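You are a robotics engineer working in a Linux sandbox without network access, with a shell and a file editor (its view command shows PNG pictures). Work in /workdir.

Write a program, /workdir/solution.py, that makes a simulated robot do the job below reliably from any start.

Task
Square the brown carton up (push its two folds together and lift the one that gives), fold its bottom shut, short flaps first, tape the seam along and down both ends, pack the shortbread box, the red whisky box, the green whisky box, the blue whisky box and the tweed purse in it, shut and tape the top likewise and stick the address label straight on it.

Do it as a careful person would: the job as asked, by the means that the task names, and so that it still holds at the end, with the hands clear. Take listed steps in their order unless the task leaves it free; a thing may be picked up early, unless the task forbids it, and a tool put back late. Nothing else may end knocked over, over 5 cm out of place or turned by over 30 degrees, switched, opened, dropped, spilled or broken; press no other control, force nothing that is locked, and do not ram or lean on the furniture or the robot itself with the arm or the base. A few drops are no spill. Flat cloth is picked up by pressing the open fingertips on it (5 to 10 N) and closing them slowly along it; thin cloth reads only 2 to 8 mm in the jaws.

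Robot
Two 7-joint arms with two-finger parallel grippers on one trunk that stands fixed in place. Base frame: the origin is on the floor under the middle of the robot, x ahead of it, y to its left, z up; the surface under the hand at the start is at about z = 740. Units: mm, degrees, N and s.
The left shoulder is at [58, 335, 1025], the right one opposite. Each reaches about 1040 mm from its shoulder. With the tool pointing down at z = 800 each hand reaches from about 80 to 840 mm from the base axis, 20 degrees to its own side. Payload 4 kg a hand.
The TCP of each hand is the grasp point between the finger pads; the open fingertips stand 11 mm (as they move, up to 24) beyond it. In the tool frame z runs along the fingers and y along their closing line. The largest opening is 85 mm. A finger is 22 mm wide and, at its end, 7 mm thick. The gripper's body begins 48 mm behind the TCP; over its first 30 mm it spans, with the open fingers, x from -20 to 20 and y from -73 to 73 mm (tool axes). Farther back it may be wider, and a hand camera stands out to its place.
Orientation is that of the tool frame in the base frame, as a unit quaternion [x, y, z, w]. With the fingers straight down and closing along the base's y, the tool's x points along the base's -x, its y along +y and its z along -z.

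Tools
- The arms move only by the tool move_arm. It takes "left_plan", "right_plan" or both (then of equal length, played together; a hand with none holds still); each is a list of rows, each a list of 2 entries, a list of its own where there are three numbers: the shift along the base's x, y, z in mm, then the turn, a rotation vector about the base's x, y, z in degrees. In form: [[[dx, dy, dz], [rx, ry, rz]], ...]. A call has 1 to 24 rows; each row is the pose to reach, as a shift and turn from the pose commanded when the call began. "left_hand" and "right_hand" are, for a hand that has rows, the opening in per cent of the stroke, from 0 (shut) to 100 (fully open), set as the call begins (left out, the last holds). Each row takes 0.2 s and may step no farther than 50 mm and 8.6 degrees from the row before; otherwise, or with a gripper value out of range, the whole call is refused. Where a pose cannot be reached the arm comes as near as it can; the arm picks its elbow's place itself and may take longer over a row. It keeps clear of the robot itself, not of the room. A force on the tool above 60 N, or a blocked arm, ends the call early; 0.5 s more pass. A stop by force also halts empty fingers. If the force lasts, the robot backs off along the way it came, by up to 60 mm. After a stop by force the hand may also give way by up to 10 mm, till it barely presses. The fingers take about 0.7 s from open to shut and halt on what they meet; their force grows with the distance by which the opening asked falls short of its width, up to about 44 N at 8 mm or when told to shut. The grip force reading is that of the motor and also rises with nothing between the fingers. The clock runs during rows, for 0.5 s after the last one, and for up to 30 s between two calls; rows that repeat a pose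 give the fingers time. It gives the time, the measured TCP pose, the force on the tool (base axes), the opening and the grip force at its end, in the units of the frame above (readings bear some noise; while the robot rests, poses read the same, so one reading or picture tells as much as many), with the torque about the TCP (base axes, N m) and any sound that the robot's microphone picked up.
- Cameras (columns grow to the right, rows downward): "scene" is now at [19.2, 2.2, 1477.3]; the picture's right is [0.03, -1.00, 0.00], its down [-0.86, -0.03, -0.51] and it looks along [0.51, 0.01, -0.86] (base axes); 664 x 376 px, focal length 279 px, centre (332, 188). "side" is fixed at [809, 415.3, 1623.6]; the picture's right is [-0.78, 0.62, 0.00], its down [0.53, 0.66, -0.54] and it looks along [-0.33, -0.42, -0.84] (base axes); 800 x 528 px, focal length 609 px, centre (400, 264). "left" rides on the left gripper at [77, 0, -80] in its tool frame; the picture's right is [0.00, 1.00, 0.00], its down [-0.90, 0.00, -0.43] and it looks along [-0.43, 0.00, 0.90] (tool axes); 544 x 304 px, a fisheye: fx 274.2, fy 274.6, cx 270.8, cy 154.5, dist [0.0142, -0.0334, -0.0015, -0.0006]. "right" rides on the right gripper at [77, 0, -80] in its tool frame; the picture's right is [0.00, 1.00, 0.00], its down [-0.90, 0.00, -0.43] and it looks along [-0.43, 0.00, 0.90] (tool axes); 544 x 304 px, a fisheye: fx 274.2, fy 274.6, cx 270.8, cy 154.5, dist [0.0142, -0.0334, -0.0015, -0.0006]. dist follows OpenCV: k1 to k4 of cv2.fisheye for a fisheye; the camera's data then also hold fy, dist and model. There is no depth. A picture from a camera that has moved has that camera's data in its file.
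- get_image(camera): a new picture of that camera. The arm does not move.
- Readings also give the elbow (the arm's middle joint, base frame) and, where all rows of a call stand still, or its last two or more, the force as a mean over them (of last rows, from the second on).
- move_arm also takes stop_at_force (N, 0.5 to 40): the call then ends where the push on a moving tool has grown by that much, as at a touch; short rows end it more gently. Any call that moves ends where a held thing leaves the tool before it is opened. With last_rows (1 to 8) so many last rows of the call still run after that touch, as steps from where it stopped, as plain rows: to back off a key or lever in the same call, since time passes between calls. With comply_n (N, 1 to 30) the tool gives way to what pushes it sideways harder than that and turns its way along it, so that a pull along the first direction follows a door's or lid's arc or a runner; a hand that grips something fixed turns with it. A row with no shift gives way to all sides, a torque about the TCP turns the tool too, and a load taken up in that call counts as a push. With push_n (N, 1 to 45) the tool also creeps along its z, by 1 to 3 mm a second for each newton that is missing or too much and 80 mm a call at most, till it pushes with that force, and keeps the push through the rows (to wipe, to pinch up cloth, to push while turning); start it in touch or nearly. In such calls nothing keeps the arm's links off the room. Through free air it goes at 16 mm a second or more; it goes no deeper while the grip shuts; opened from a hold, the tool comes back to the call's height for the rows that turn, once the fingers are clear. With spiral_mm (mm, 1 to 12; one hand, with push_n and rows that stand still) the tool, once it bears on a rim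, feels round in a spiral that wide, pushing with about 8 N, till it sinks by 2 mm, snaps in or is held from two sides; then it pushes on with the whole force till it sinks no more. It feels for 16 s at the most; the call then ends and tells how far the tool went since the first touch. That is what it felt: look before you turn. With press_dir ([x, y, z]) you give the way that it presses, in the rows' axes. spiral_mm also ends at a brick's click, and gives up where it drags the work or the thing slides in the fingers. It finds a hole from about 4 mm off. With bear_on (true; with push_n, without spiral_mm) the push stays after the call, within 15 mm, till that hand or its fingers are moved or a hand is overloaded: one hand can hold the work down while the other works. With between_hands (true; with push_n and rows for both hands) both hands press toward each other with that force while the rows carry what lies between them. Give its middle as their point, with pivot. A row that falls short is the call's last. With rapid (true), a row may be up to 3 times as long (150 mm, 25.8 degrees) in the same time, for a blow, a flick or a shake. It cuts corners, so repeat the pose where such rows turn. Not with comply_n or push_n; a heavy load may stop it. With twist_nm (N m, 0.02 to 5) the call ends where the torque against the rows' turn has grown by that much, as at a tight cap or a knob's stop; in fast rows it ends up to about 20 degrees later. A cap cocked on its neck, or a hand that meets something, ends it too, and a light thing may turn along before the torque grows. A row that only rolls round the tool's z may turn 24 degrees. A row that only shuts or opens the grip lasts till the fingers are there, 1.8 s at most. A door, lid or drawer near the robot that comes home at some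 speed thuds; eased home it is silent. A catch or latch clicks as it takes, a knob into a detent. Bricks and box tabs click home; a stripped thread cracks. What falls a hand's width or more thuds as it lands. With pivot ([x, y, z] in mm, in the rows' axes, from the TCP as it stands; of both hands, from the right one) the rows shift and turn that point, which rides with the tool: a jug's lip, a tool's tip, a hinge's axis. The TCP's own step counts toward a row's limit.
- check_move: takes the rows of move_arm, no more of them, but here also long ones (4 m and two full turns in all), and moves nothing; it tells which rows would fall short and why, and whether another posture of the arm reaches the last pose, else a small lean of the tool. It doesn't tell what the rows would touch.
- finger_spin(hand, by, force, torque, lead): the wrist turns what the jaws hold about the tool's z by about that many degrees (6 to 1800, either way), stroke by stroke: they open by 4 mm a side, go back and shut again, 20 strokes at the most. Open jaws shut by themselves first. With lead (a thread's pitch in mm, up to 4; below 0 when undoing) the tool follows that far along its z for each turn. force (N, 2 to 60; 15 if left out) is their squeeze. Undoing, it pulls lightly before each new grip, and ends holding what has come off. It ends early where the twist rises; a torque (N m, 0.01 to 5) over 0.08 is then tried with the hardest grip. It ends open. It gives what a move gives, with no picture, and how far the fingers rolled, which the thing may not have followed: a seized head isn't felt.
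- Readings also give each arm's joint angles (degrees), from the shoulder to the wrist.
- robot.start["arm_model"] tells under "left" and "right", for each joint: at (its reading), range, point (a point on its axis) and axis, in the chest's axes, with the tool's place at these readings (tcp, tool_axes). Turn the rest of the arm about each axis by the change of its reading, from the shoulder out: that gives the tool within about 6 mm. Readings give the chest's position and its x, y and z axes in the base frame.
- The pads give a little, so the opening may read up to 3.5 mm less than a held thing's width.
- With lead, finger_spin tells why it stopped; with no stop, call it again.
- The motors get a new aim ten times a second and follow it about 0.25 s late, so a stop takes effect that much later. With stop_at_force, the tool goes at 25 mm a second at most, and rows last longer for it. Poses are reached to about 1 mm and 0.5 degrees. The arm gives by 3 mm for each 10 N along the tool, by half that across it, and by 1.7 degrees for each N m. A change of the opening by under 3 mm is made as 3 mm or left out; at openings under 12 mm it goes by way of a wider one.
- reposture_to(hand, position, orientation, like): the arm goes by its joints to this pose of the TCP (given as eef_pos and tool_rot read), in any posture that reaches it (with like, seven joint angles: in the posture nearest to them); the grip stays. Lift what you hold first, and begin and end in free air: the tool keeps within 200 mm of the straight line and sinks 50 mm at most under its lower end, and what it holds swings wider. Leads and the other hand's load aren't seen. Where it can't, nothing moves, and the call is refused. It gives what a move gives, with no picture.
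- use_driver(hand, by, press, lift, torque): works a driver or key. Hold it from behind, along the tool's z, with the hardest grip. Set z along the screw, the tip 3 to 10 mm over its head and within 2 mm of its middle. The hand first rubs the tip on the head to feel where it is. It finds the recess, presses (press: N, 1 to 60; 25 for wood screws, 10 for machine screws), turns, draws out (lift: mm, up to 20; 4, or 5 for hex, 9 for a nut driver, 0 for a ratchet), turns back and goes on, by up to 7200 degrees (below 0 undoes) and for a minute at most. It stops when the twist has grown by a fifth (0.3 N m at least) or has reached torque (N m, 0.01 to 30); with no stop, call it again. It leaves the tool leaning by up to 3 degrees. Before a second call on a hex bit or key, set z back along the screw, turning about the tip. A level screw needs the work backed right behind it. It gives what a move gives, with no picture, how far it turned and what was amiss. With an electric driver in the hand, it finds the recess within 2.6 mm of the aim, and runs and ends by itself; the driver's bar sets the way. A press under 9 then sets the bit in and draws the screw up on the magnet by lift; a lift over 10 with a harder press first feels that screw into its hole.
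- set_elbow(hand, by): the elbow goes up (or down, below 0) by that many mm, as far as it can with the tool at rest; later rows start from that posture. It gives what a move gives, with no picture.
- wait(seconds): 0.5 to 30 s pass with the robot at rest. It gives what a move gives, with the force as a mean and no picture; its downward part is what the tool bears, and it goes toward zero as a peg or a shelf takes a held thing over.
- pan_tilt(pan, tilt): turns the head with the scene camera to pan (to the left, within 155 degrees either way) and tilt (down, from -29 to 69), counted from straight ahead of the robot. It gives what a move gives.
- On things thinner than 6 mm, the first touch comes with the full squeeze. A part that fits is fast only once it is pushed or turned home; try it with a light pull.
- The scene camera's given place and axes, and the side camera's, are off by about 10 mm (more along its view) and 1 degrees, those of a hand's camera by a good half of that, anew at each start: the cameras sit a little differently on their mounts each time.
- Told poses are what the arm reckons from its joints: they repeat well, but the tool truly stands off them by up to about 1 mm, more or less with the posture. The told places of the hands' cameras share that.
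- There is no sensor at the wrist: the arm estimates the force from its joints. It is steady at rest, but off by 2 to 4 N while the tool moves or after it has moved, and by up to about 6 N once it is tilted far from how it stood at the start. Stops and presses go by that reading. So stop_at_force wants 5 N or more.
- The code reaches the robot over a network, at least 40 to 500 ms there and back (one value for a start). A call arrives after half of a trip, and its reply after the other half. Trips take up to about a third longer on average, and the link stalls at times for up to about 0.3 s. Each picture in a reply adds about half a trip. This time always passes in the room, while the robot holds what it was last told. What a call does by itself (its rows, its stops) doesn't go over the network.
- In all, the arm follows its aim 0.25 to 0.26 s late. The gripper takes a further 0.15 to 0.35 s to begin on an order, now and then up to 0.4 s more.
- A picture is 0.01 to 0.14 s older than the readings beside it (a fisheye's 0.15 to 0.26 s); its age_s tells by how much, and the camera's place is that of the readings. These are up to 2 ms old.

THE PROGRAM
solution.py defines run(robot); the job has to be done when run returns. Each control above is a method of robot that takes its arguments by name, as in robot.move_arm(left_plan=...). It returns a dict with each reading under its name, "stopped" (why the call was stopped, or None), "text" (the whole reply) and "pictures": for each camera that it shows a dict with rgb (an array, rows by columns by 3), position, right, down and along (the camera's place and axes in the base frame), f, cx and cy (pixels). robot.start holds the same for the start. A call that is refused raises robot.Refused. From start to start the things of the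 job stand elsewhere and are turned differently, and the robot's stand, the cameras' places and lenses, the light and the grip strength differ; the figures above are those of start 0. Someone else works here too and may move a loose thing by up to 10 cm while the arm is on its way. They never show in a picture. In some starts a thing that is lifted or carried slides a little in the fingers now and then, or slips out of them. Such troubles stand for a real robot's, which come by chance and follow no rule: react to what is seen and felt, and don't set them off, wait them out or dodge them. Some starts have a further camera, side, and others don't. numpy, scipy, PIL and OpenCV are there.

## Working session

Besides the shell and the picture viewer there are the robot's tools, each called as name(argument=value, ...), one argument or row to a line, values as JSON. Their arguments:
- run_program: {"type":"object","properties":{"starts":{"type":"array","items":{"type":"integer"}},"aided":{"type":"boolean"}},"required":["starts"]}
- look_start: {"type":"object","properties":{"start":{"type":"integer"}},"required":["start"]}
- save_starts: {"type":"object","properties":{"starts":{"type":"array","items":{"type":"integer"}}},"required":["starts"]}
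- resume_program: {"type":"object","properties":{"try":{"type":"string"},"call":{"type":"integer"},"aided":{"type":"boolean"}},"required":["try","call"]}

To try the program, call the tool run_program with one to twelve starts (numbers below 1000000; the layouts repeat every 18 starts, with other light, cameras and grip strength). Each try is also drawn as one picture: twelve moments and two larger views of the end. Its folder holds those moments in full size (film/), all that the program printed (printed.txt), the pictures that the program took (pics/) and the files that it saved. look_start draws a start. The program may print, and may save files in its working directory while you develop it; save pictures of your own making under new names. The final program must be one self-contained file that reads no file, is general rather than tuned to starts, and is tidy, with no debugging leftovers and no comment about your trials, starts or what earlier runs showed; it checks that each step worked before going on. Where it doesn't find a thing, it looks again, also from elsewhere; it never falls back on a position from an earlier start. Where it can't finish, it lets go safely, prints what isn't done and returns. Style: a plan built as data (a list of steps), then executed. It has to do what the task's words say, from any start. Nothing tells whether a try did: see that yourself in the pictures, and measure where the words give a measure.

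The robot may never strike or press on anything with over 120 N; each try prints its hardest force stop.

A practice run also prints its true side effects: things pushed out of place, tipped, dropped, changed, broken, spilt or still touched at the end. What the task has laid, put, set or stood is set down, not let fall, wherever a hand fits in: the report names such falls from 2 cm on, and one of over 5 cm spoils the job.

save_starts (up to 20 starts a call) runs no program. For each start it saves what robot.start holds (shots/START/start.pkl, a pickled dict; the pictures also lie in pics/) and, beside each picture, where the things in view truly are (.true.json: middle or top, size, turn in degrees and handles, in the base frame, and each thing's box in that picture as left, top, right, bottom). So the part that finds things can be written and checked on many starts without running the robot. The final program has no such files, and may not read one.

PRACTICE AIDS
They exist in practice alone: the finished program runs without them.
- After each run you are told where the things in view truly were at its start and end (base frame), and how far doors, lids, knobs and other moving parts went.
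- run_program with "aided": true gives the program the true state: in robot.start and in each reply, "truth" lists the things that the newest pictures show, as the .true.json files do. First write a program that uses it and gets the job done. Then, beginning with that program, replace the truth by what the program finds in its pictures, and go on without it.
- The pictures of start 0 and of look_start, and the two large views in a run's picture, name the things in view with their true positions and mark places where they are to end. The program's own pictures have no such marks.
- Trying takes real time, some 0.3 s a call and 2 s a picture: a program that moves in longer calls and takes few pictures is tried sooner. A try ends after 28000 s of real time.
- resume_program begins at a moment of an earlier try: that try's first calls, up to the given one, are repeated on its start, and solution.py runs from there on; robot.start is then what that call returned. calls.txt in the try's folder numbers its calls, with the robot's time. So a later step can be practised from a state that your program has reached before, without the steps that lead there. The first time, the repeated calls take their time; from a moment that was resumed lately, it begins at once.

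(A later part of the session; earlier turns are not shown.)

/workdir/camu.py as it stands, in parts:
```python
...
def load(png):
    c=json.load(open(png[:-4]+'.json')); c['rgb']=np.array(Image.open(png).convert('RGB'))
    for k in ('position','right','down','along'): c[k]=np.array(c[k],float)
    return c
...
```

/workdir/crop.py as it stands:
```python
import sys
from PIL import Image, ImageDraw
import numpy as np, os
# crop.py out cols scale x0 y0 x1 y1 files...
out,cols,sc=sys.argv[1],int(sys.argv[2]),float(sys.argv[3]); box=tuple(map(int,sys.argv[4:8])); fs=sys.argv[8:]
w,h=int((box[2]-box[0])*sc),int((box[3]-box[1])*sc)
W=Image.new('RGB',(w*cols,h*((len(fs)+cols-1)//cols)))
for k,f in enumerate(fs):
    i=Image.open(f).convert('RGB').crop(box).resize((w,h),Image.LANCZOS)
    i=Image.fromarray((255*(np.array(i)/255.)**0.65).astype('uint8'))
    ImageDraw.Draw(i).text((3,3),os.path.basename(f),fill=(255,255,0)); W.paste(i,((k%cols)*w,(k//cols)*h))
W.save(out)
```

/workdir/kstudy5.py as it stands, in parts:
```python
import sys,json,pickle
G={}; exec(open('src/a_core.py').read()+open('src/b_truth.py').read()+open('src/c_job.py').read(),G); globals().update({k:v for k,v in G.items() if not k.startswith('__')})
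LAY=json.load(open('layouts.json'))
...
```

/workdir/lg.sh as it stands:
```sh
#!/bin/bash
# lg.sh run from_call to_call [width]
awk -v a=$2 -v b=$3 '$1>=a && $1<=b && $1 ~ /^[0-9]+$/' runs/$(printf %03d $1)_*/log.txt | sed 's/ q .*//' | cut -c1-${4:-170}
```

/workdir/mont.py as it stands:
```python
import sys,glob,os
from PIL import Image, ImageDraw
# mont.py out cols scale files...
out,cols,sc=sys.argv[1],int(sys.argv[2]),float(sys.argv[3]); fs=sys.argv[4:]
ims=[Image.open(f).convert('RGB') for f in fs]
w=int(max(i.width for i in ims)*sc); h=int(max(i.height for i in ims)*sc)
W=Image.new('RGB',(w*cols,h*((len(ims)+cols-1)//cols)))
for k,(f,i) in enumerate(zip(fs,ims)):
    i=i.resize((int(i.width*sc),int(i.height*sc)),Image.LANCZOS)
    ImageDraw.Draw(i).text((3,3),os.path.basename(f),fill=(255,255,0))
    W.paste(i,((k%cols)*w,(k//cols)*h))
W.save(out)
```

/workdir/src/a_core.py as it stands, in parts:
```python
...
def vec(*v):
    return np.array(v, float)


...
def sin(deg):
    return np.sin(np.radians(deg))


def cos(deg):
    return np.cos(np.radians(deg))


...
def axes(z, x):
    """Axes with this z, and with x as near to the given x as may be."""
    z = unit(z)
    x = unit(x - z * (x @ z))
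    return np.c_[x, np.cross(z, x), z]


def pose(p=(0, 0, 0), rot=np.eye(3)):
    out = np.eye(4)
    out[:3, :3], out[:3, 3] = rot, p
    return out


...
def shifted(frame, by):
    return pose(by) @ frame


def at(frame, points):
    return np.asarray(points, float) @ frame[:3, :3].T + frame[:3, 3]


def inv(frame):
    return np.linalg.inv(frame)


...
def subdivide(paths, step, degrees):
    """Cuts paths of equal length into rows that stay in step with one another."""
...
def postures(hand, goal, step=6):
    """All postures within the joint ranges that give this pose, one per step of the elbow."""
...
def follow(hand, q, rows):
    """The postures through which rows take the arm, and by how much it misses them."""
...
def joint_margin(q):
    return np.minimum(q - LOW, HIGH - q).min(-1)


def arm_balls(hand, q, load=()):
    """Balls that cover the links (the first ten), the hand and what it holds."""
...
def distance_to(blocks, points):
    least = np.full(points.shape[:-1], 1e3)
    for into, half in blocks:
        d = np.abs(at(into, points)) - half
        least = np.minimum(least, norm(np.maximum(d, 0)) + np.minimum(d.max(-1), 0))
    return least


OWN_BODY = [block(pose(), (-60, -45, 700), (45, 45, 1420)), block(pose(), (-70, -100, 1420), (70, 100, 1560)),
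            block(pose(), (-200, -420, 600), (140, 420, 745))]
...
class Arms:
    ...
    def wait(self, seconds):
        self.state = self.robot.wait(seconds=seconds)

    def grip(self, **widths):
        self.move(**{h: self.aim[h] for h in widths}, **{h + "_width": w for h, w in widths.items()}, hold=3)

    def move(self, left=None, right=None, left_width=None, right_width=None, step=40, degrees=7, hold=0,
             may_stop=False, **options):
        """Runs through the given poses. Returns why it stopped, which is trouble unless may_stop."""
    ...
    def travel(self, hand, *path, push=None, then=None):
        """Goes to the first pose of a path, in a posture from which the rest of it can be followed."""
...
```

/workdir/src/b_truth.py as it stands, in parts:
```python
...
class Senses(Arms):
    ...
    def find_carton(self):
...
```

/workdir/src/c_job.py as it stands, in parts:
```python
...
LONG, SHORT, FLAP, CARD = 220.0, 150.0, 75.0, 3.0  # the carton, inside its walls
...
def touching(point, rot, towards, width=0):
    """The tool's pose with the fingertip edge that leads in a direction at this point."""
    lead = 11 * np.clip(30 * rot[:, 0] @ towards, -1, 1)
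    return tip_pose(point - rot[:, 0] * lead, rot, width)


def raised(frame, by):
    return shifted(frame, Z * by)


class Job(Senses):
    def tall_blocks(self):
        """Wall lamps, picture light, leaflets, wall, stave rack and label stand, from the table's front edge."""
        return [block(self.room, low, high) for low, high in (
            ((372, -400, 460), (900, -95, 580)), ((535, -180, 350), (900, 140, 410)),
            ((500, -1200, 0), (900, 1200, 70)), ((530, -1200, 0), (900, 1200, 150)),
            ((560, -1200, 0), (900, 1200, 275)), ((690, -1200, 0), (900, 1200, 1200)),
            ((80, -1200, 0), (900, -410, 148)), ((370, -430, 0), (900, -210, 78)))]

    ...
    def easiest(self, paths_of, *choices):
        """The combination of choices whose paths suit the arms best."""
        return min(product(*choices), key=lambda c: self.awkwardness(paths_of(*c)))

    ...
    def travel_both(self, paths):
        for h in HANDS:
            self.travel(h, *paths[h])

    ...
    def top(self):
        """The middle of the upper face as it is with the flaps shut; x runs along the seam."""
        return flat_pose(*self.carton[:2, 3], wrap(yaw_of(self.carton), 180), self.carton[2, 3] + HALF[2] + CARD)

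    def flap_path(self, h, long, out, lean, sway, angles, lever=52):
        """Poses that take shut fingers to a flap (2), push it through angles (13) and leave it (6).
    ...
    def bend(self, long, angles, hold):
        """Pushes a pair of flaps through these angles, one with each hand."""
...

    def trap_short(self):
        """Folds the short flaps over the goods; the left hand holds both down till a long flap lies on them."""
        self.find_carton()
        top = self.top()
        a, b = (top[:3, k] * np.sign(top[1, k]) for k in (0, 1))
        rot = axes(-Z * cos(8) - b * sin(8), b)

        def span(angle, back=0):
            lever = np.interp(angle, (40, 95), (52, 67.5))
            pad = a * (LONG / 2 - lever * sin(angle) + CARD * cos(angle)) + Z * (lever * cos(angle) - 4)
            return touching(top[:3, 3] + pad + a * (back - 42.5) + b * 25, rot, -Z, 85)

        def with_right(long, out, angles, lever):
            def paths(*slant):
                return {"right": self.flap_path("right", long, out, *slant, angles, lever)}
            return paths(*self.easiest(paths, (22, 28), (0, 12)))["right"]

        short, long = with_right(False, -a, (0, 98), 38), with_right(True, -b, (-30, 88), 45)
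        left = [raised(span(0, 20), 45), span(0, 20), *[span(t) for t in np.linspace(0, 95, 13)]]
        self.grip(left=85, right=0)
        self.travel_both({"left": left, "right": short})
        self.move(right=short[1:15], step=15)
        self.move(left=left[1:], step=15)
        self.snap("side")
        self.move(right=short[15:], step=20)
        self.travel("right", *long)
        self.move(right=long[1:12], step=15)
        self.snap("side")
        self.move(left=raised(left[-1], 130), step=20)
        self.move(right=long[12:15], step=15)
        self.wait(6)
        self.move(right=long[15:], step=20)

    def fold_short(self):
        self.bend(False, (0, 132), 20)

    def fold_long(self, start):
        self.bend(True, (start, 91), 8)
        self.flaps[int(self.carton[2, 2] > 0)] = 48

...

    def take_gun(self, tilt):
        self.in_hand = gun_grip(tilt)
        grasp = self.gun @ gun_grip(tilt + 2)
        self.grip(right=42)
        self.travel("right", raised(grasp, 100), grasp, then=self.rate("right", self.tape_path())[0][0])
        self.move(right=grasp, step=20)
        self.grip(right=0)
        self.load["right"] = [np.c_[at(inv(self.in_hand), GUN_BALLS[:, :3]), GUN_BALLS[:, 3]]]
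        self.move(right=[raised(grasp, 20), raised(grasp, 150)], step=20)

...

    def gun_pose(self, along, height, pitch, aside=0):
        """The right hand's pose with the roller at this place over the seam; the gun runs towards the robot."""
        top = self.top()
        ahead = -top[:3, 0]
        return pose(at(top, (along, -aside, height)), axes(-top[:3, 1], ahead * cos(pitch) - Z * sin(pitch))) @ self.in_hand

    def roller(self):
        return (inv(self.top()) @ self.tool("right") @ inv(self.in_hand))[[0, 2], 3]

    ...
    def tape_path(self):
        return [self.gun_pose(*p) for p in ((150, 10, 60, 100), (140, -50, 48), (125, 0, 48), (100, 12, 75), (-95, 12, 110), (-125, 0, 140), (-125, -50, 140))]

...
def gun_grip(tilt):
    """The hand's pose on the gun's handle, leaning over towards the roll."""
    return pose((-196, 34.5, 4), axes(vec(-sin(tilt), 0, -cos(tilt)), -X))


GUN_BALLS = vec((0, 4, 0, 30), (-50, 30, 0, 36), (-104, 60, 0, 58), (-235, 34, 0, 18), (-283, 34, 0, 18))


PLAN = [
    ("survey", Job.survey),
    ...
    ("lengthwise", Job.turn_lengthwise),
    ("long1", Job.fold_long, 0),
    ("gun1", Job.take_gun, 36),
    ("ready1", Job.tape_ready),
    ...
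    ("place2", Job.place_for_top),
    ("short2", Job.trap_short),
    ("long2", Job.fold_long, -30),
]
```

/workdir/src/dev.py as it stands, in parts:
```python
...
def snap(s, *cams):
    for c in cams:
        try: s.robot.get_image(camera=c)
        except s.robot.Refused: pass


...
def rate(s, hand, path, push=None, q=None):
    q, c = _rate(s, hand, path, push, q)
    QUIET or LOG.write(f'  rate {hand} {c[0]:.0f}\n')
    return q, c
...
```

View /workdir/v/m.png

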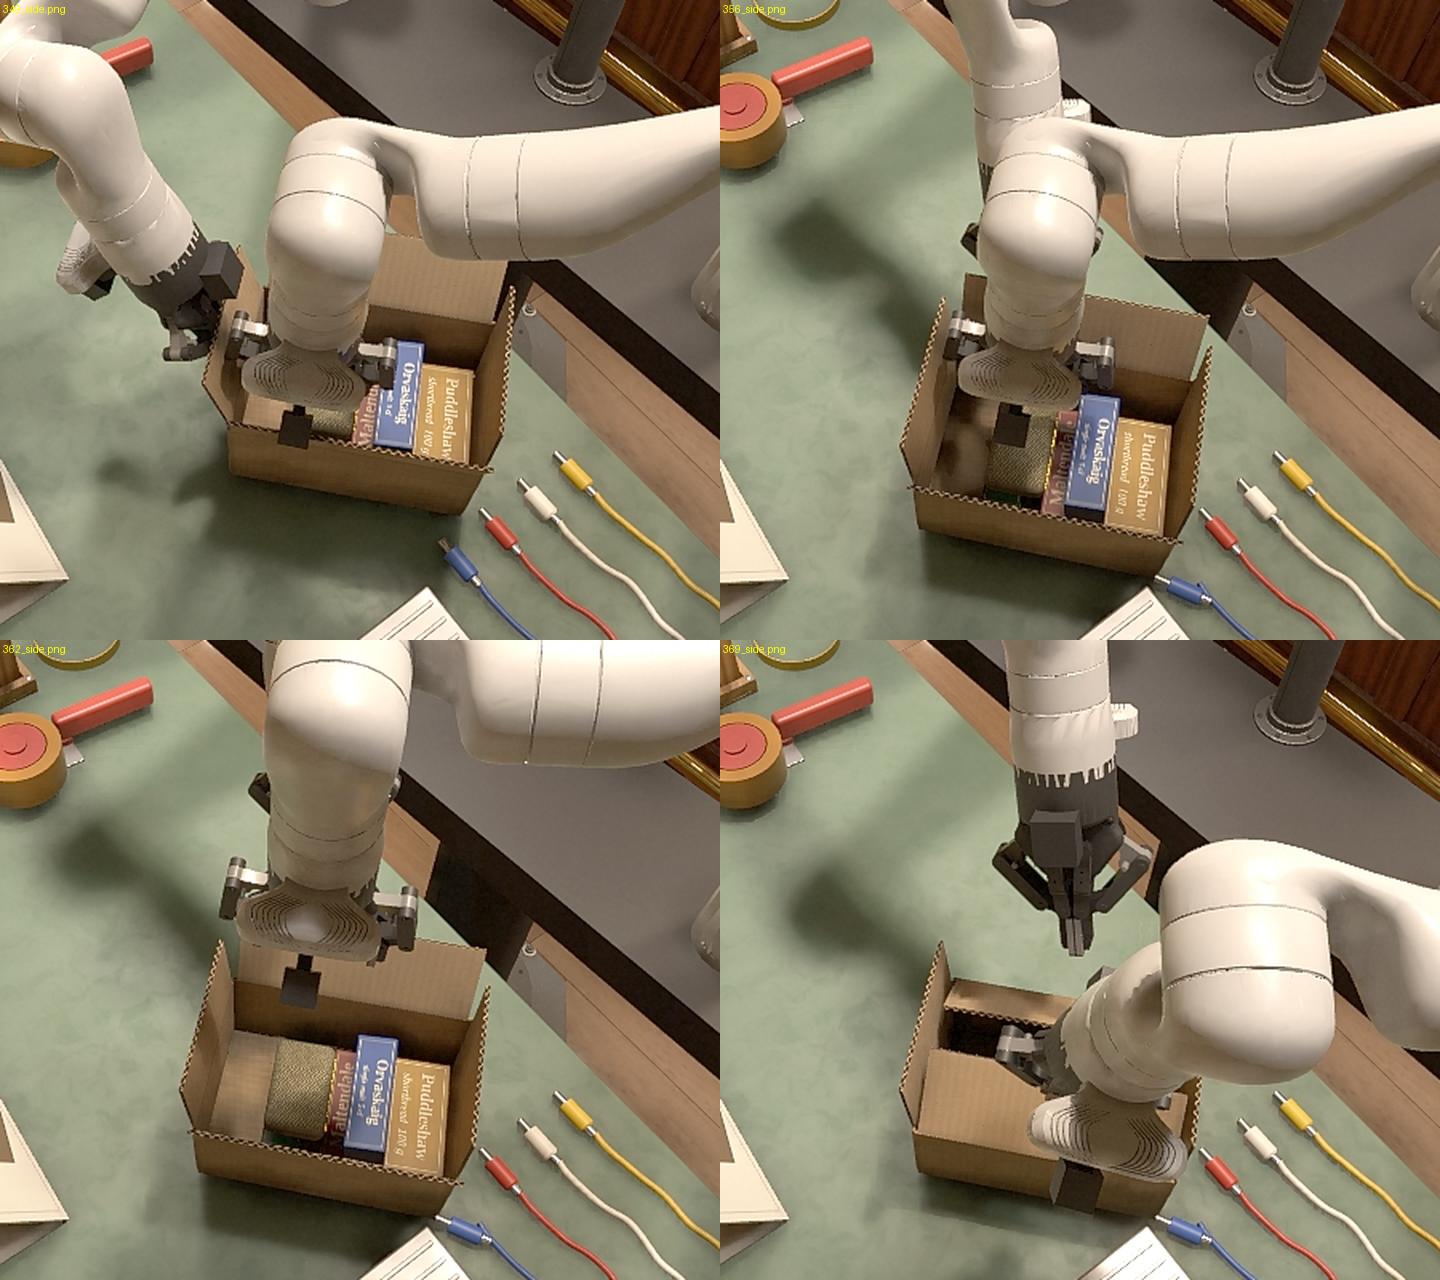

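```bash
cd /workdir && python - <<'E'
s=open('src/c_job.py').read()
old=s[s.index('        def span(angle, back=0):'):s.index('    def fold_short')]
new='''        def span(angle, back=0):
            pad = a * (LONG / 2 - 63 * sin(angle) + CARD * cos(angle)) + Z * (63 * cos(angle) - 4)
            return touching(top[:3, 3] + pad + a * (back - 42.5) + b * 25, rot, -Z, 85)

        def with_right(long, out, angles, aside):
            def paths(*slant):
                return {"right": [shifted(p, aside) for p in self.flap_path("right", long, out, *slant, angles, 55)]}
            return paths(*self.easiest(paths, (24, 30), (0, 12)))["right"]

        short, long = with_right(False, -a, (0, 99), -20 * b), with_right(True, -b, (-30, 88), 0 * b)
        left = [raised(span(0, 20), 40), span(0, 20), *[span(t) for t in np.linspace(0, 95, 13)]]
        self.grip(left=85, right=0)
        self.travel_both({"left": left, "right": short})
        self.move(left[1:], short[1:15], step=15)
        self.snap("side")
        self.move(right=short[15:], step=20)
        self.travel("right", *long)
        self.move(right=long[1:11], step=15)
        self.snap("side")
        self.move(left=raised(left[-1], 130), step=20)
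        self.move(right=long[11:15], step=15)
        self.wait(6)
        self.move(right=long[15:], step=20)

'''
s=s.replace(old,new)
open('src/c_job.py','w').write(s)
E
python mk.py '41:END>short2' flaps=t
```

```text
resume 041_start0 284
```

resume_program(
  try="041_start0",
  call=284,
  aided=true,
)

```text
start 0: the program ran to its end; ended at 805 s after 29 calls; force stops 0; side effects: none; picture: runs/043_start0/film.png
truly, at the start (base frame, mm): brown carton middle [483.0, -17.0, 742.0], turned -86.0 degrees; shortbread box middle [566.0, 215.0, 758.0], turned -105.0 degrees; brown carton inside top [439.0, -21.0, 818.0], turned -86.0 degrees; whisky box middle [333.0, 197.0, 758.0], turned 94.0 degrees; whisky box middle [403.0, 183.0, 758.0], turned -85.0 degrees; whisky box middle [678.0, 57.0, 758.0], turned -149.0 degrees; tweed purse middle [722.0, 212.0, 752.0], turned 54.0 degrees; address label middle [710.0, -386.0, 815.0], turned -101.0 degrees; brown carton back bottom flap middle [406.0, -173.0, 751.0], turned to 0.0 degrees (shut 90.0, open 0.0); brown carton back wall middle [495.0, -167.0, 751.0], turned to 178.0 degrees (shut 90.0, open 0.0); blue connector middle [495.0, 341.0, 748.0], turned 176.0 degrees; red connector middle [445.0, 344.0, 748.0], turned 176.0 degrees; white connector middle [395.0, 347.0, 748.0], turned 176.0 degrees; brown carton back top flap middle [583.0, -160.0, 751.0], turned to 0.0 degrees (shut 90.0, open 0.0); yellow connector middle [348.0, 350.0, 748.0], turned 176.0 degrees; red tape gun middle [486.0, -361.0, 769.0], turned -9.0 degrees
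truly, at the end (base frame, mm): brown carton middle [541.0, 167.0, 792.0], turned -53.0 degrees; shortbread box middle [431.0, 183.0, 765.0], turned 39.0 degrees; brown carton inside top [480.0, 121.0, 748.0], turned -53.0 degrees; whisky box middle [470.0, 133.0, 761.0], turned -142.0 degrees; whisky box middle [503.0, 90.0, 765.0], turned -143.0 degrees; whisky box middle [457.0, 148.0, 799.0], turned 38.0 degrees; tweed purse middle [497.0, 97.0, 795.0], turned -142.0 degrees; address label middle [710.0, -386.0, 815.0], turned -101.0 degrees; brown carton back top flap middle [440.0, 94.0, 868.0], turned to 50.1 degrees (shut 90.0, open 0.0); brown carton front top flap middle [524.0, 154.0, 874.0], turned to 34.6 degrees (shut 90.0, open 0.0); brown carton right top flap middle [524.0, 63.0, 841.0], turned to 86.6 degrees (shut 90.0, open 0.0); brown carton left top flap middle [434.0, 180.0, 841.0], turned to 87.7 degrees (shut 90.0, open 0.0); brown carton back wall middle [417.0, 76.0, 792.0], turned to 89.1 degrees (shut 90.0, open 0.0); brown carton right wall middle [546.0, 32.0, 792.0], turned to 90.9 degrees (shut 90.0, open 0.0); brown carton left wall middle [411.0, 211.0, 792.0], turned to 90.9 degrees (shut 90.0, open 0.0); brown carton back bottom flap middle [447.0, 99.0, 742.0], turned to 90.0 degrees (shut 90.0, open 0.0)
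truly, parts that move: brown carton back bottom flap turns from 90 (shut) to 0 (open) degrees: 0 at the start, 0 to 90.1 on the way, 90 at the end; brown carton back wall turns from 90 (shut) to 0 (open) degrees: 178 at the start, 89.1 to 178 on the way, 89.1 at the end; brown carton back top flap turns from 90 (shut) to 0 (open) degrees: 0 at the start, -27.5 to 87.6 on the way, 50.1 at the end; brown carton front top flap turns from 90 (shut) to 0 (open) degrees: -20.3 at the start, -20.3 to 63.1 on the way, 34.6 at the end; brown carton front bottom flap turns from 90 (shut) to 0 (open) degrees: 90.1 at the start, 90 to 90.1 on the way, 90 at the end; brown carton left top flap turns from 90 (shut) to 0 (open) degrees: 0.7 at the start, 0.7 to 92.2 on the way, 87.7 at the end; brown carton right top flap turns from 90 (shut) to 0 (open) degrees: 0.1 at the start, 0.1 to 94.3 on the way, 86.6 at the end; brown carton left wall turns from 90 (shut) to 0 (open) degrees: 90.9 at the start, 90.9 to 90.9 on the way, 90.9 at the end
== short2 from call 284 t=722.0
carton off [1.8 2.1] -1.0
== long2 from call 306 t=780.9
carton off [2. 3.] 0.0
== END call 313 t=805.3
```

```bash
cd /workdir && ./lg.sh 43 291 314 200;  P=runs/043_start0/pics; python crop.py v/m.png 2 1.4 250 80 700 480 $P/*_side.png
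```

```text
291 l458,216,959 F0,0,0 w85 r662,119,1029 F1,-2,0 w0 Bt-28 Bw89 C[563,184,792]y-51t90 Ft-20 Lt1 Lw91 Rt0 
292 l459,216,959 F0,0,0 w85 r584,5,959 F2,1,1 w0 Bt-28 Bw89 C[563,184,792]y-51t90 Ft-20 Lt1 Lw91 Rt0 Rw91 
293 l512,151,850 F-6,6,5 w85 r532,70,864 F4,-5,5 w0 Bt-28 Bw89 C[563,184,792]y-51t90 Ft-20 Lt92 Rt94 Rw91 
295 l515,150,851 F-2,3,4 w86 r549,48,972 F0,1,0 w0 Bt-28 Bw89 C[563,184,792]y-51t90 Ft-20 Lt91 Lw91 Rt91 
296 l515,150,851 F-1,3,3 w86 r542,16,1106 F1,0,0 w0 Bt-28 Bw89 C[563,184,792]y-51t90 Ft-20 Lt92 Lw91 Rt91 
297 l515,150,851 F-1,3,3 w86 r468,-176,1008 F1,0,2 w0 Bt-28 Bw89 C[563,184,792]y-51t90 Ft-20 Lt92 Lw91 Rt92 
298 l515,150,851 F-1,3,3 w86 r535,46,1057 F2,-1,1 w0 Bt-28 Bw89 C[563,184,792]y-51t90 Ft-20 Lt92 Lw91 Rt92 
299 l515,150,851 F-1,3,3 w86 r386,35,963 F2,0,1 w0 Bt-28 Bw89 C[563,184,792]y-51t90 Ft-20 Lt92 Lw91 Rt92 
300 l515,150,851 F0,3,3 w85 r474,106,899 F-3,-2,4 w0 Bt56 Bw89 C[563,185,792]y-51t90 Ft-20 Lt92 Lw91 Rt91 
302 l513,150,978 F-1,1,-2 w85 r475,106,899 F-2,-2,4 w0 Bt56 Bw89 C[564,185,792]y-51t90 Ft-20 Lt88 Lw91 Rt87 Rw91 
303 l513,150,978 F-1,1,-2 w85 r484,114,879 F-1,-2,8 w0 Bt80 Bw89 C[565,187,792]y-51t90 Ft-20 Lt89 Lw91 Rt89 Rw91 
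305 l514,150,978 F0,1,-2 w85 r450,86,972 F-1,0,-1 w0 Bt43 Bw89 C[565,187,792]y-51t90 Ft-20 Lt87 Lw91 Rt85 Rw91 
307 l513,150,978 F0,1,-2 w0 r450,86,971 F-1,-1,-1 w0 Bt43 Bw89 C[565,187,792]y-51t90 Ft-20 Lt87 Lw91 Rt85 Rw91 
308 l620,236,963 F2,0,0 w0 r450,86,971 F-1,-1,-1 w0 Bt43 Bw89 C[565,187,792]y-51t90 Ft-20 Lt87 Lw91 Rt85 Rw91 
309 l620,236,963 F2,0,0 w0 r388,38,962 F2,0,1 w0 Bt43 Bw89 C[565,187,792]y-51t90 Ft-20 Lt87 Lw91 Rt85 
310 l525,159,882 F0,4,17 w0 r482,114,875 F-3,-2,6 w0 Bt87 Bw89 C[541,167,792]y-53t90 Ft63 Lt90 Rt90 Rw91 
312 l556,187,972 F0,0,-1 w0 r453,90,972 F1,1,0 w0 Bt50 Bw89 C[541,167,792]y-53t90 Ft35 Lt88 Lw91 Rt87 Rw91 
```

View /workdir/v/m.png

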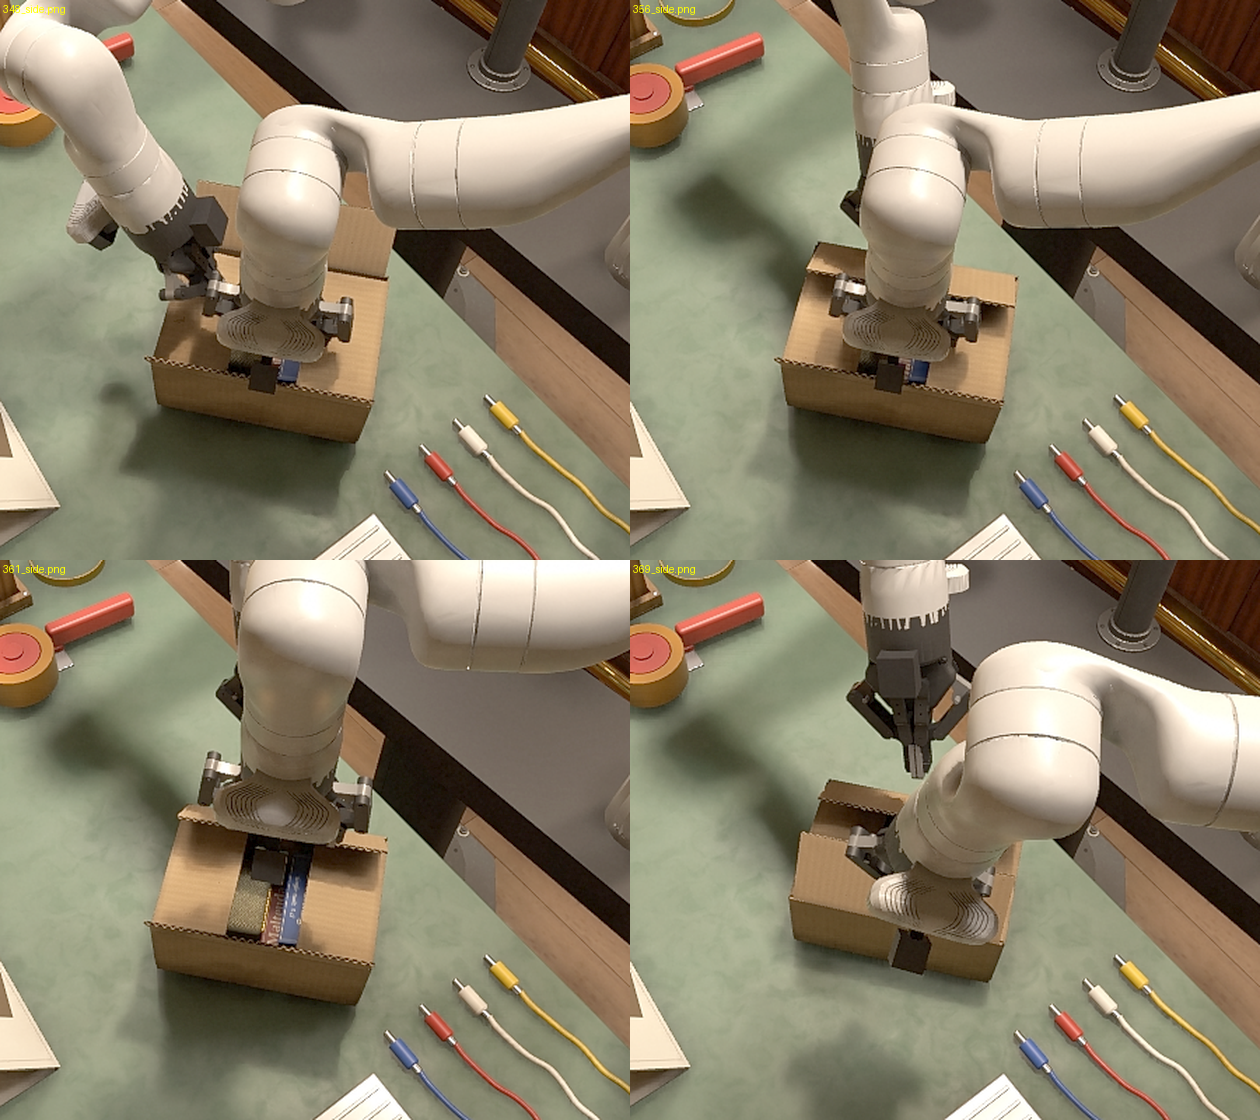

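```bash
cd /workdir && cat kstudy8.py; python - <<'E'
import json,numpy as np
L=json.load(open('layouts.json'))
for k,l in L.items():
    R=np.array(l['room']); Ri=np.linalg.inv(R); yaw=np.degrees(np.arctan2(R[1,0],R[0,0]))
    o=f"{k:>2} R({R[0,3]:.0f},{R[1,3]:.0f},{yaw:.0f}) "
    for t in l['truth']:
        n=t['name']
        if n in('brown carton','shortbread box','whisky box','tweed purse','address label','red tape gun','blue connector','yellow connector'):
            p=Ri@np.r_[t['centre'],1]; o+=f"{n.split()[0][:2] if n!='brown carton' else 'C'}({p[0]:.0f},{p[1]:.0f},{(t['yaw']-yaw+180)%360-180:.0f}) "
    print(o)
E
```

```text
from kstudy7 import *
def one(a):
    k,topz=a; j=mk(k); res=[]
    for d,y,psi,b in product((130,180,230,280),(110,180,250),(0,-20,-40,-60),(-7,8,20)):
        res.append((*ev(j,*path(j,topz,d,y,psi,b,45,140)),d,y,psi,b))
    res.sort(reverse=True)
    return f"{k} {j.room[:2,3].round()} "+' | '.join('%.0f %s d%d y%d p%d b%d'%r for r in res[:3]+[r for r in res if r[-1]==-7][:1])
if __name__=='__main__':
    with Pool(2) as p:
        for l in p.imap(one,[(k,847) for k in (10,12,17,1,0,4,7,2,9,3)]): print(l,flush=True)
 0 R(258,-50,-4) C(222,49,-82) sh(289,286,-101) wh(58,252,98) wh(128,243,-81) wh(412,136,-145) tw(445,294,58) ad(474,-304,-97) bl(209,407,-180) ye(62,405,-180) re(249,-294,-5) 
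 1 R(252,9,-5) C(186,57,-90) sh(412,132,18) wh(73,268,-91) wh(142,267,-89) wh(212,267,-92) tw(374,28,-91) ad(433,-305,-90) bl(209,407,-180) re(211,-283,0) 
 2 R(319,133,3) C(187,57,-90) sh(425,57,88) wh(74,267,-91) wh(143,268,-89) wh(395,158,14) tw(457,274,-20) ad(435,-303,-90) bl(209,406,-180) ye(61,407,-180) 
 3 R(369,-93,-7) C(189,57,-90) sh(294,267,-88) wh(118,219,7) wh(404,108,39) wh(189,326,170) tw(390,344,-117) ad(440,-302,-90) re(219,-282,0) ye(61,406,-180) bl(209,406,-180) 
 4 R(274,127,4) C(206,-10,-0) sh(431,344,-74) wh(64,292,-82) wh(150,260,-78) wh(248,243,-84) tw(334,213,-109) ad(470,-315,-68) bl(209,407,180) ye(62,407,180) 
 5 R(260,32,-4) C(187,57,-90) sh(284,227,-21) wh(73,268,-90) wh(144,268,-88) wh(374,64,-127) tw(400,217,-110) ad(437,-302,-90) bl(209,407,-180) ye(62,406,-180) re(216,-283,0) 
 6 R(310,-45,0) C(138,53,-90) sh(326,296,98) wh(50,294,66) wh(142,244,-78) wh(224,298,-87) tw(479,322,38) ad(439,-297,-99) bl(209,406,180) 
 7 R(310,-83,-5) C(195,23,-117) sh(299,252,-86) wh(70,303,-89) wh(187,260,-123) wh(380,252,72) tw(424,64,-139) ad(494,-281,-101) re(205,-300,0) bl(209,405,-180) 
 8 R(327,70,-6) sh(387,-55,-166) wh(29,155,90) wh(120,262,-114) wh(289,265,-117) tw(411,345,29) ad(502,-290,-85) ye(62,405,-180) 
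 9 R(366,72,-4) C(190,56,-90) sh(447,59,-108) wh(75,266,-90) wh(145,267,-88) wh(286,233,32) tw(424,198,98) ad(442,-302,-90) ye(61,405,-180) bl(209,406,-180) 
10 R(201,93,-1) C(187,57,-90) sh(284,294,78) wh(121,290,-164) wh(423,138,69) wh(214,267,-92) tw(442,322,46) ad(436,-304,-90) bl(209,407,-180) re(214,-282,-0) 
11 R(292,62,2) C(189,72,-92) sh(391,-58,-168) wh(56,239,-87) wh(141,272,-86) wh(208,263,-96) tw(395,119,-114) ad(435,-359,-72) bl(209,407,180) 
12 R(248,-79,5) C(209,50,-88) sh(295,310,-74) wh(118,208,5) wh(114,307,-134) wh(436,255,93) tw(428,52,5) ad(464,-300,-121) bl(209,407,-180) 
13 R(259,18,3) C(185,57,-90) sh(322,366,-175) wh(73,269,-91) wh(143,268,-89) wh(370,129,-60) tw(249,262,-143) ad(433,-304,-90) bl(209,407,-180) re(212,-283,0) 
14 R(323,100,6) C(164,45,-57) sh(454,314,-84) wh(76,246,89) wh(215,256,-50) wh(351,241,-43) tw(435,56,26) ad(489,-311,-108) bl(209,407,180) ye(61,405,180) 
15 R(299,-13,-6) C(113,69,-87) sh(441,352,-57) wh(76,261,-96) wh(140,265,-87) wh(237,253,-87) tw(402,110,106) ad(489,-306,-113) bl(209,407,-180) ye(60,408,-180) 
16 R(284,98,4) C(190,57,-90) sh(388,83,133) wh(75,267,-90) wh(144,267,-88) wh(214,267,-91) tw(396,308,-128) ad(441,-301,-90) bl(209,407,180) 
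17 R(251,65,4) C(190,57,-90) sh(293,281,85) wh(134,247,-88) wh(388,105,169) wh(214,268,-91) tw(450,284,-32) ad(441,-301,-90) bl(209,407,180) 
```

```bash
cd /workdir && cat kstudy7.py; python mont.py v/m.png 3 0.8 shots/{1,4,8,11,14,15}/pics/000_scene.png
```

```text
from kstudy5 import *
from multiprocessing import Pool
GB=vec((0,4,0,30),(-50,30,0,36),(-104,60,0,58),(-235,34,0,18),(-283,34,0,18))
def blocks(j): return OWN_BODY+[block(j.room,l,h) for l,h in (((375,-400,462),(900,-100,580)),((535,-170,352),(900,130,400)),((500,-1200,0),(900,1200,70)),((530,-1200,0),(900,1200,150)),((560,-1200,0),(900,1200,270)),((690,-1200,0),(900,1200,1200)),((80,-1200,0),(900,-410,148)),((0,-1200,-100),(900,1200,0)),((380,-420,0),(900,-220,78)))]
def path(j,topz,d,y,psi,beta,p0,p1):
    c=at(j.room,(d,y,0)); top=flat_pose(c[0],c[1],psi,topz)
    grip=pose((-192,34.5,2),axes(vec(-sin(beta),0,-cos(beta)),-X))
    g=lambda a,h,p: pose(at(top,(a,0,h)),axes(-top[:3,1],-top[:3,0]*cos(p)-Z*sin(p)))@grip
    return [g(132,-50,p0),g(125,-5,p0),g(118,10,p0+15),g(100,12,75),g(0,12,90),g(-95,12,110),g(-118,10,125),g(-125,-5,p1),g(-125,-50,p1),g(-130,-50,128)],[np.c_[at(inv(grip),GB[:,:3]),GB[:,3]]]
def ev(j,P,load):
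    q=postures('right',P[0],12)
    if not len(q): return -99,''
    tr,miss=follow('right',q,subdivide([P],60,14)[0])
    jm=joint_margin(tr).min(0); c,r=arm_balls('right',tr,load)
    D=distance_to(blocks(j),c)-r; cl=D.min((0,2))
    sc=np.minimum(jm*2,cl)-5*np.maximum(0,miss-3); i=sc.argmax()
    m=np.minimum(tr[:,i]-LOW,HIGH-tr[:,i]).min(0)
    return sc[i],f"J{m.argmin()+1}={jm[i]:.0f} c{cl[i]:.0f}@{D[:,i].min(0).argmin()}"
def free(j,k,d,y,psi):
    c=at(j.room,(d,y,0)); b=[block(flat_pose(c[0],c[1],psi),(-113,-78,0),(113,78,100))]
    for t in LAY[str(k)]['truth']:
        if t['name'] in ('whisky box','shortbread box','tweed purse'):
            F=flat_pose(*t['centre'][:2],t['yaw']); s=t['size']
            if distance_to(b,at(F,[(s[0]/2*a,s[1]/2*e,10) for a in (-1,0,1) for e in (-1,1)])).min()<12: return False
    return True
def one(a):
    k,topz=a; j=mk(k); res=[]
    for d,y,psi,b in product((150,185,220,255) if topz>900 else (150,200,250,300),(-50,10,70) if topz>900 else (-50,30,110),(10,-5,-20,-40),(22,36) if topz>900 else (5,20)):
        if topz>900 and not free(j,k,d,y,psi): continue
        res.append((*ev(j,*path(j,topz,d,y,psi,b,42,145)),d,y,psi,b))
    res.sort(reverse=True)
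    return f"{k} {j.room[:2,3].round()} {topz} "+' | '.join('%.0f %s d%d y%d psi%d b%d'%r for r in res[:2])
if __name__=='__main__':
    with Pool(2) as p:
        for l in p.imap(one,[(k,z) for z in (919,847) for k in (10,12,17,1,0,13,5,4,15,7,2,9,3)]): print(l,flush=True)
```

View /workdir/v/m.png

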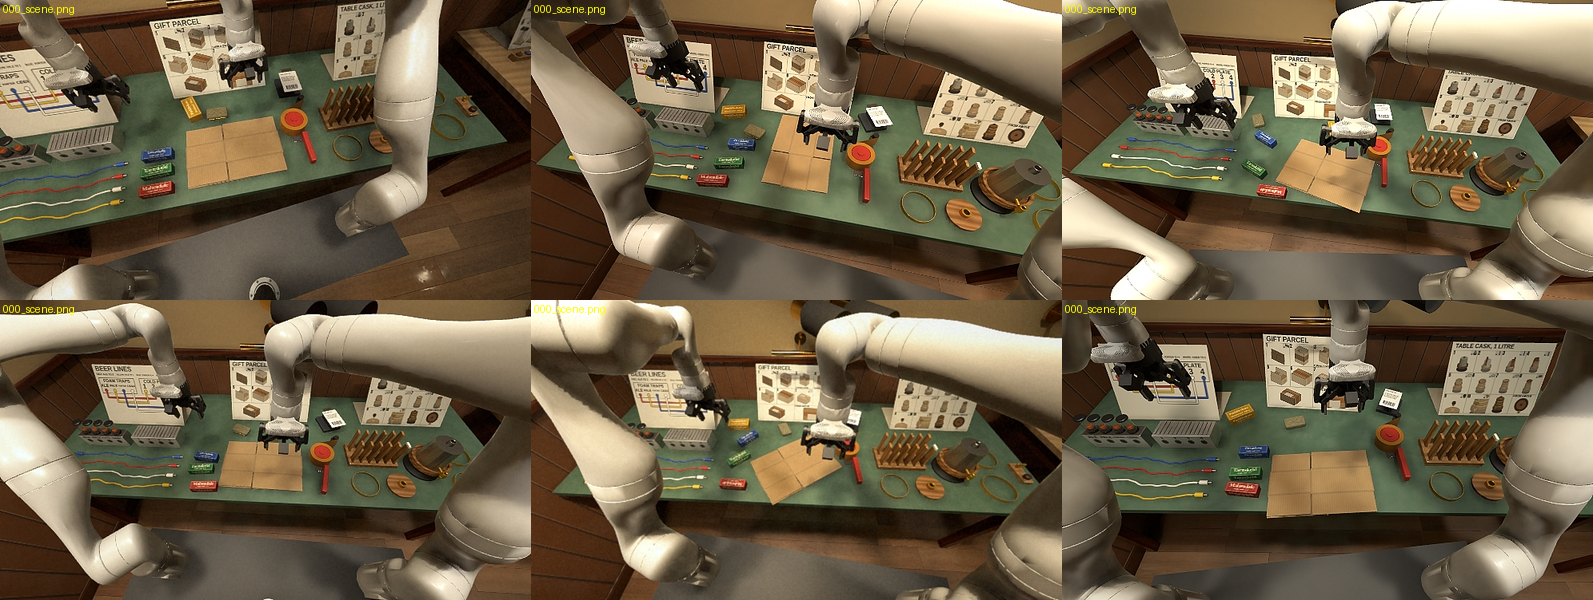

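```bash
cd /workdir && python - <<'E'
s=open('src/c_job.py').read()
old=s[s.index('        short, long = with_right(False'):s.index('    def fold_short')]
new='''        short = self.best_flap_path("right", False, -a, (0, 99), -20 * b)
        first = self.best_flap_path("right", True, -b, (-30, 90))
        second = self.best_flap_path("left", True, b, (-30, 92))
        left = [raised(span(0, 20), 40), span(0, 20), *[span(t) for t in np.linspace(0, 95, 13)]]
        self.grip(left=85, right=0)
        self.travel_both({"left": left, "right": short})
        self.move(left[1:], short[1:15], step=15)
        self.move(right=short[15:], step=20)
        self.travel("right", *first)
        self.move(right=first[1:11], step=15)
        self.move(left=raised(left[-1], 130), step=20)
        self.move(right=first[11:15], step=15, left_width=0)
        self.move(right=self.aim["right"], hold=5, push_n=15, press_dir=[0, 0, -1], bear_on=True)
        self.travel("left", *second)
        self.move(left=second[1:15], step=15)
        self.move(left=self.aim["left"], hold=5, push_n=13, press_dir=[0, 0, -1])
        self.snap("side")
        self.wait(8)
        self.move(second[15:], first[15:], step=20)
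        self.flaps[int(self.carton[2, 2] > 0)] = 48

'''
s=s.replace(old,new)
old=s[s.index('        def with_right(long'):s.index('        short = self.best_flap_path')]
s=s.replace(old,'')
s=s.replace('''    def trap_short(self):
        """Folds the short flaps over the goods; the left hand holds both down till a long flap lies on them."""
''','''    def best_flap_path(self, h, long, out, angles, aside=(0, 0, 0)):
        def paths(*slant):
            return {h: [shifted(p, aside) for p in self.flap_path(h, long, out, *slant, angles, 55)]}

        return paths(*self.easiest(paths, (24, 30), (0, 12)))[h]

    def shut_top(self):
        """The goods keep the short flaps from being creased hard, so a hand holds them till a long one does."""
''')
s=s.replace("self.move(right=first[11:15], step=15, left_width=0)","self.move(right=first[11:15], step=15)\n        self.grip(left=0)")
s=s.replace('''    ("short2", Job.trap_short),
    ("long2", Job.fold_long, -30),
''','''    ("shut2", Job.shut_top),
    ("gun2", Job.take_gun),
    ("ready2", Job.tape_ready),
    ("tape2", Job.tape),
    ("back2", Job.return_gun),
''').replace('("gun1", Job.take_gun, 36)','("gun1", Job.take_gun)').replace('("long1", Job.fold_long, 0),','("long1", Job.fold_long),')
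s=s.replace('''    def fold_long(self, start):
        self.bend(True, (start, 91), 8)''','''    def fold_long(self):
        self.bend(True, (0, 91), 8)''')
s=s.replace('''    def take_gun(self, tilt):
        self.in_hand = gun_grip(tilt)
''','''    def taping_room(self, top, tilt):
        """How much room the right arm and the gun have, at the least, while taping a carton at this place."""
        grip = gun_grip(tilt)
        path = [over_seam(top, *p) @ grip for p in TAPE_WAY[1:]]
        q = postures("right", path[0], 12)
        if not len(q):
            return -1e3
        track, miss = follow("right", q, subdivide([path], 70, 15)[0])
        centres, radii = arm_balls("right", track, [gun_balls(grip)])
        gap = (distance_to(OWN_BODY + self.tall_blocks(), centres) - radii).min((0, 2))
        return (np.minimum(gap, 2 * joint_margin(track).min(0)) - 5 * np.maximum(0, miss - 3)).max()

    def gun_tilts(self):
        """The leans with which the right hand gets at the gun's handle."""
        def cost(tilt):
            grasp = self.gun @ gun_grip(tilt + 2)
            return self.rate("right", [raised(grasp, 100), grasp])[1][0]

        costs = {tilt: cost(tilt) for tilt in (6, 16, 26, 36)}
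        return [tilt for tilt in costs if costs[tilt] < min(costs.values()) + 120]

    def take_gun(self):
        self.find_carton()
        rooms = {t: round(self.taping_room(self.top(), t)) for t in self.gun_tilts()}
        print(rooms)
        tilt = max(self.gun_tilts(), key=lambda t: self.taping_room(self.top(), t))
        self.in_hand = gun_grip(tilt)
''')
s=s.replace('''[np.c_[at(inv(self.in_hand), GUN_BALLS[:, :3]), GUN_BALLS[:, 3]]]''','[gun_balls(self.in_hand)]')
old=s[s.index('    def gun_pose('):s.index('    def roller(')]
s=s.replace(old,'''    def gun_pose(self, *place):
        return over_seam(self.top(), *place) @ self.in_hand

''')
s=s.replace("for p in ((150, 10, 60, 100), (140, -50, 48), (125, 0, 48), (100, 12, 75), (-95, 12, 110), (-125, 0, 140), (-125, -50, 140))]","for p in TAPE_WAY]")
old=s[s.index('GUN_BALLS = '):s.index('PLAN = [')]
s=s.replace(old,'''def gun_balls(grip):
    balls = vec((0, 4, 0, 30), (-50, 30, 0, 36), (-104, 60, 0, 58), (-235, 34, 0, 18), (-283, 34, 0, 18))
    return np.c_[at(inv(grip), balls[:, :3]), balls[:, 3]]


def over_seam(top, along, height, pitch, aside=0):
    """The gun's pose with its roller at this place over the seam, along which it runs towards the robot."""
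    return pose(at(top, (along, -aside, height)), axes(-top[:3, 1], -top[:3, 0] * cos(pitch) - Z * sin(pitch)))


TAPE_WAY = [(150, 10, 60, 100), (135, -50, 48), (125, 14, 48), (105, 14, 75), (-5, 12, 85), (-108, 12, 108),
            (-131, -6, 141), (-125, -50, 144)]


''')
open('src/c_job.py','w').write(s)
E
python mk.py '41:END>shut2' flaps=t gun=1 && python mock.py -v +shut2 +gun2 +ready2 +tape2 +back2 0 | grep -v '\[0. 0. 0.\]' | cut -c1-800
```

```text
resume 041_start0 284
{6: -26, 16: -11, 26: 4, 36: 19}
{6: 30, 16: 22, 26: 14, 36: 3}
0 t=906 cpu=14  gun1{roomr=-46} ready1{roomr=-27} tape1{arms=-17} back1{roomr=-47} upright{roomr=7} pack5{rooml=-9} shut2{arms=-13 Jl=21 rooml=26 tabl=118 Jr=20 roomr=18 tabr=118} gun2{arms=57 Jr=21 roomr=-46 tabr=61} ready2{arms=29 Jr=10 roomr=31 tabr=181 Jl=21 rooml=174 tabl=153} tape2{arms=-17 Jr=10 roomr=35 tabr=96 Jl=10 rooml=127 tabl=121} back2{arms=34 Jr=27 roomr=-47 tabr=60}
```

resume_program(
  try="041_start0",
  call=284,
  aided=true,
)

```text
start 0: the program ran to its end; ended at 930 s after 78 calls; force stops 0; side effects: none; picture: runs/044_start0/film.png
truly, at the start (base frame, mm): brown carton middle [483.0, -17.0, 742.0], turned -86.0 degrees; shortbread box middle [566.0, 215.0, 758.0], turned -105.0 degrees; brown carton inside top [439.0, -21.0, 818.0], turned -86.0 degrees; whisky box middle [333.0, 197.0, 758.0], turned 94.0 degrees; whisky box middle [403.0, 183.0, 758.0], turned -85.0 degrees; whisky box middle [678.0, 57.0, 758.0], turned -149.0 degrees; tweed purse middle [722.0, 212.0, 752.0], turned 54.0 degrees; address label middle [710.0, -386.0, 815.0], turned -101.0 degrees; brown carton back bottom flap middle [406.0, -173.0, 751.0], turned to 0.0 degrees (shut 90.0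, open 0.0); brown carton back wall middle [495.0, -167.0, 751.0], turned to 178.0 degrees (shut 90.0, open 0.0); blue connector middle [495.0, 341.0, 748.0], turned 176.0 degrees; red connector middle [445.0, 344.0, 748.0], turned 176.0 degrees; white connector middle [395.0, 347.0, 748.0], turned 176.0 degrees; brown carton back top flap middle [583.0, -160.0, 751.0], turned to 0.0 degrees (shut 90.0, open 0.0); yellow connector middle [348.0, 350.0, 748.0], turned 176.0 degrees; red tape gun middle [486.0, -361.0, 769.0], turned -9.0 degrees
truly, at the end (base frame, mm): brown carton middle [568.0, 184.0, 792.0], turned -50.0 degrees; shortbread box middle [457.0, 194.0, 765.0], turned 42.0 degrees; brown carton inside top [509.0, 134.0, 748.0], turned -50.0 degrees; whisky box middle [499.0, 146.0, 761.0], turned -139.0 degrees; whisky box middle [535.0, 104.0, 765.0], turned -139.0 degrees; whisky box middle [485.0, 160.0, 799.0], turned 41.0 degrees; tweed purse middle [528.0, 111.0, 795.0], turned -139.0 degrees; address label middle [710.0, -386.0, 815.0], turned -101.0 degrees; brown carton front top flap middle [545.0, 164.0, 867.0], turned to 52.0 degrees (shut 90.0, open 0.0); oak stave middle [458.0, -487.0, 815.0], turned -4.0 degrees; red tape gun middle [490.0, -361.0, 769.0], turned -9.0 degrees; brown carton right top flap middle [557.0, 79.0, 841.0], turned to 87.8 degrees (shut 90.0, open 0.0); brown carton left top flap middle [460.0, 191.0, 841.0], turned to 87.8 degrees (shut 90.0, open 0.0); oak stave middle [522.0, -491.0, 815.0], turned -4.0 degrees; oak stave middle [455.0, -524.0, 815.0], turned -4.0 degrees; brown carton back top flap middle [472.0, 106.0, 867.0], turned to 52.0 degrees (shut 90.0, open 0.0)
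truly, parts that move: brown carton back bottom flap turns from 90 (shut) to 0 (open) degrees: 0 at the start, 0 to 90.1 on the way, 90 at the end; brown carton back wall turns from 90 (shut) to 0 (open) degrees: 178 at the start, 89.1 to 178 on the way, 89.1 at the end; brown carton back top flap turns from 90 (shut) to 0 (open) degrees: 0 at the start, -27.5 to 90.3 on the way, 52 at the end; brown carton front top flap turns from 90 (shut) to 0 (open) degrees: -20.3 at the start, -20.3 to 90.3 on the way, 52 at the end; brown carton front bottom flap turns from 90 (shut) to 0 (open) degrees: 90.1 at the start, 90 to 90.1 on the way, 90 at the end; brown carton left top flap turns from 90 (shut) to 0 (open) degrees: 0.7 at the start, 0.7 to 90.9 on the way, 87.8 at the end; brown carton right top flap turns from 90 (shut) to 0 (open) degrees: 0.1 at the start, 0.1 to 94 on the way, 87.8 at the end; brown carton left wall turns from 90 (shut) to 0 (open) degrees: 90.9 at the start, 90.9 to 90.9 on the way, 90.9 at the end
== shut2 from call 284 t=722.0
carton off [1.8 2.1] -1.0
== gun2 from call 310 t=794.9
carton off [2. 2.] 0.0
{6: 31, 16: 23, 26: 14, 36: 3}
== ready2 from call 318 t=819.5
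carton off [0. 0.] 0.0
== tape2 from call 327 t=843.2
carton off [0. 0.] 0.0
90 [125.6 -51.9] [ 6.2 -6.8 -1.2] [-0.55, -0.45, 0.6] 22.0
90 [124.5  -5.7] [ 6.8 -6.4 -2.8] [-0.85, -0.64, 0.24] 22.0
0 [110.8  13.1] [ 4.3 -5.1  6.1] [-0.04, 0.13, 0.71] 22.0
0 [-3.8 13.7] [ 3.6 -3.1  6.6] [0.07, -0.1, 0.75] 22.0
338 ['stopped in row 2 (left hand): the held thing left the tool']
0 [-108.4   13.1] [ 4.  -3.8  7.1] [-0.39, -0.06, 0.7] 22.0
-90 [-123.1  -13.7] [-2.9  5.  -0.7] [0.69, 1.04, 0.41] 22.8
-90 [-104.4  -50.1] [-5.3  4.5  1. ] [0.94, 1.23, 0.37] 26.0
-90 [-107.8  -46. ] [-3.9  5.3  2.3] [0.55, 0.82, 0.25] 25.6
-90 [-111.6  -44.9] [-5.5  5.2  3.5] [0.74, 0.73, 0.31] 25.6
-90 [-114.7  -43.8] [-6.2  6.   6.7] [0.39, 1.16, 0.15] 25.6
== back2 from call 355 t=913.9
== END call 362 t=930.3
```

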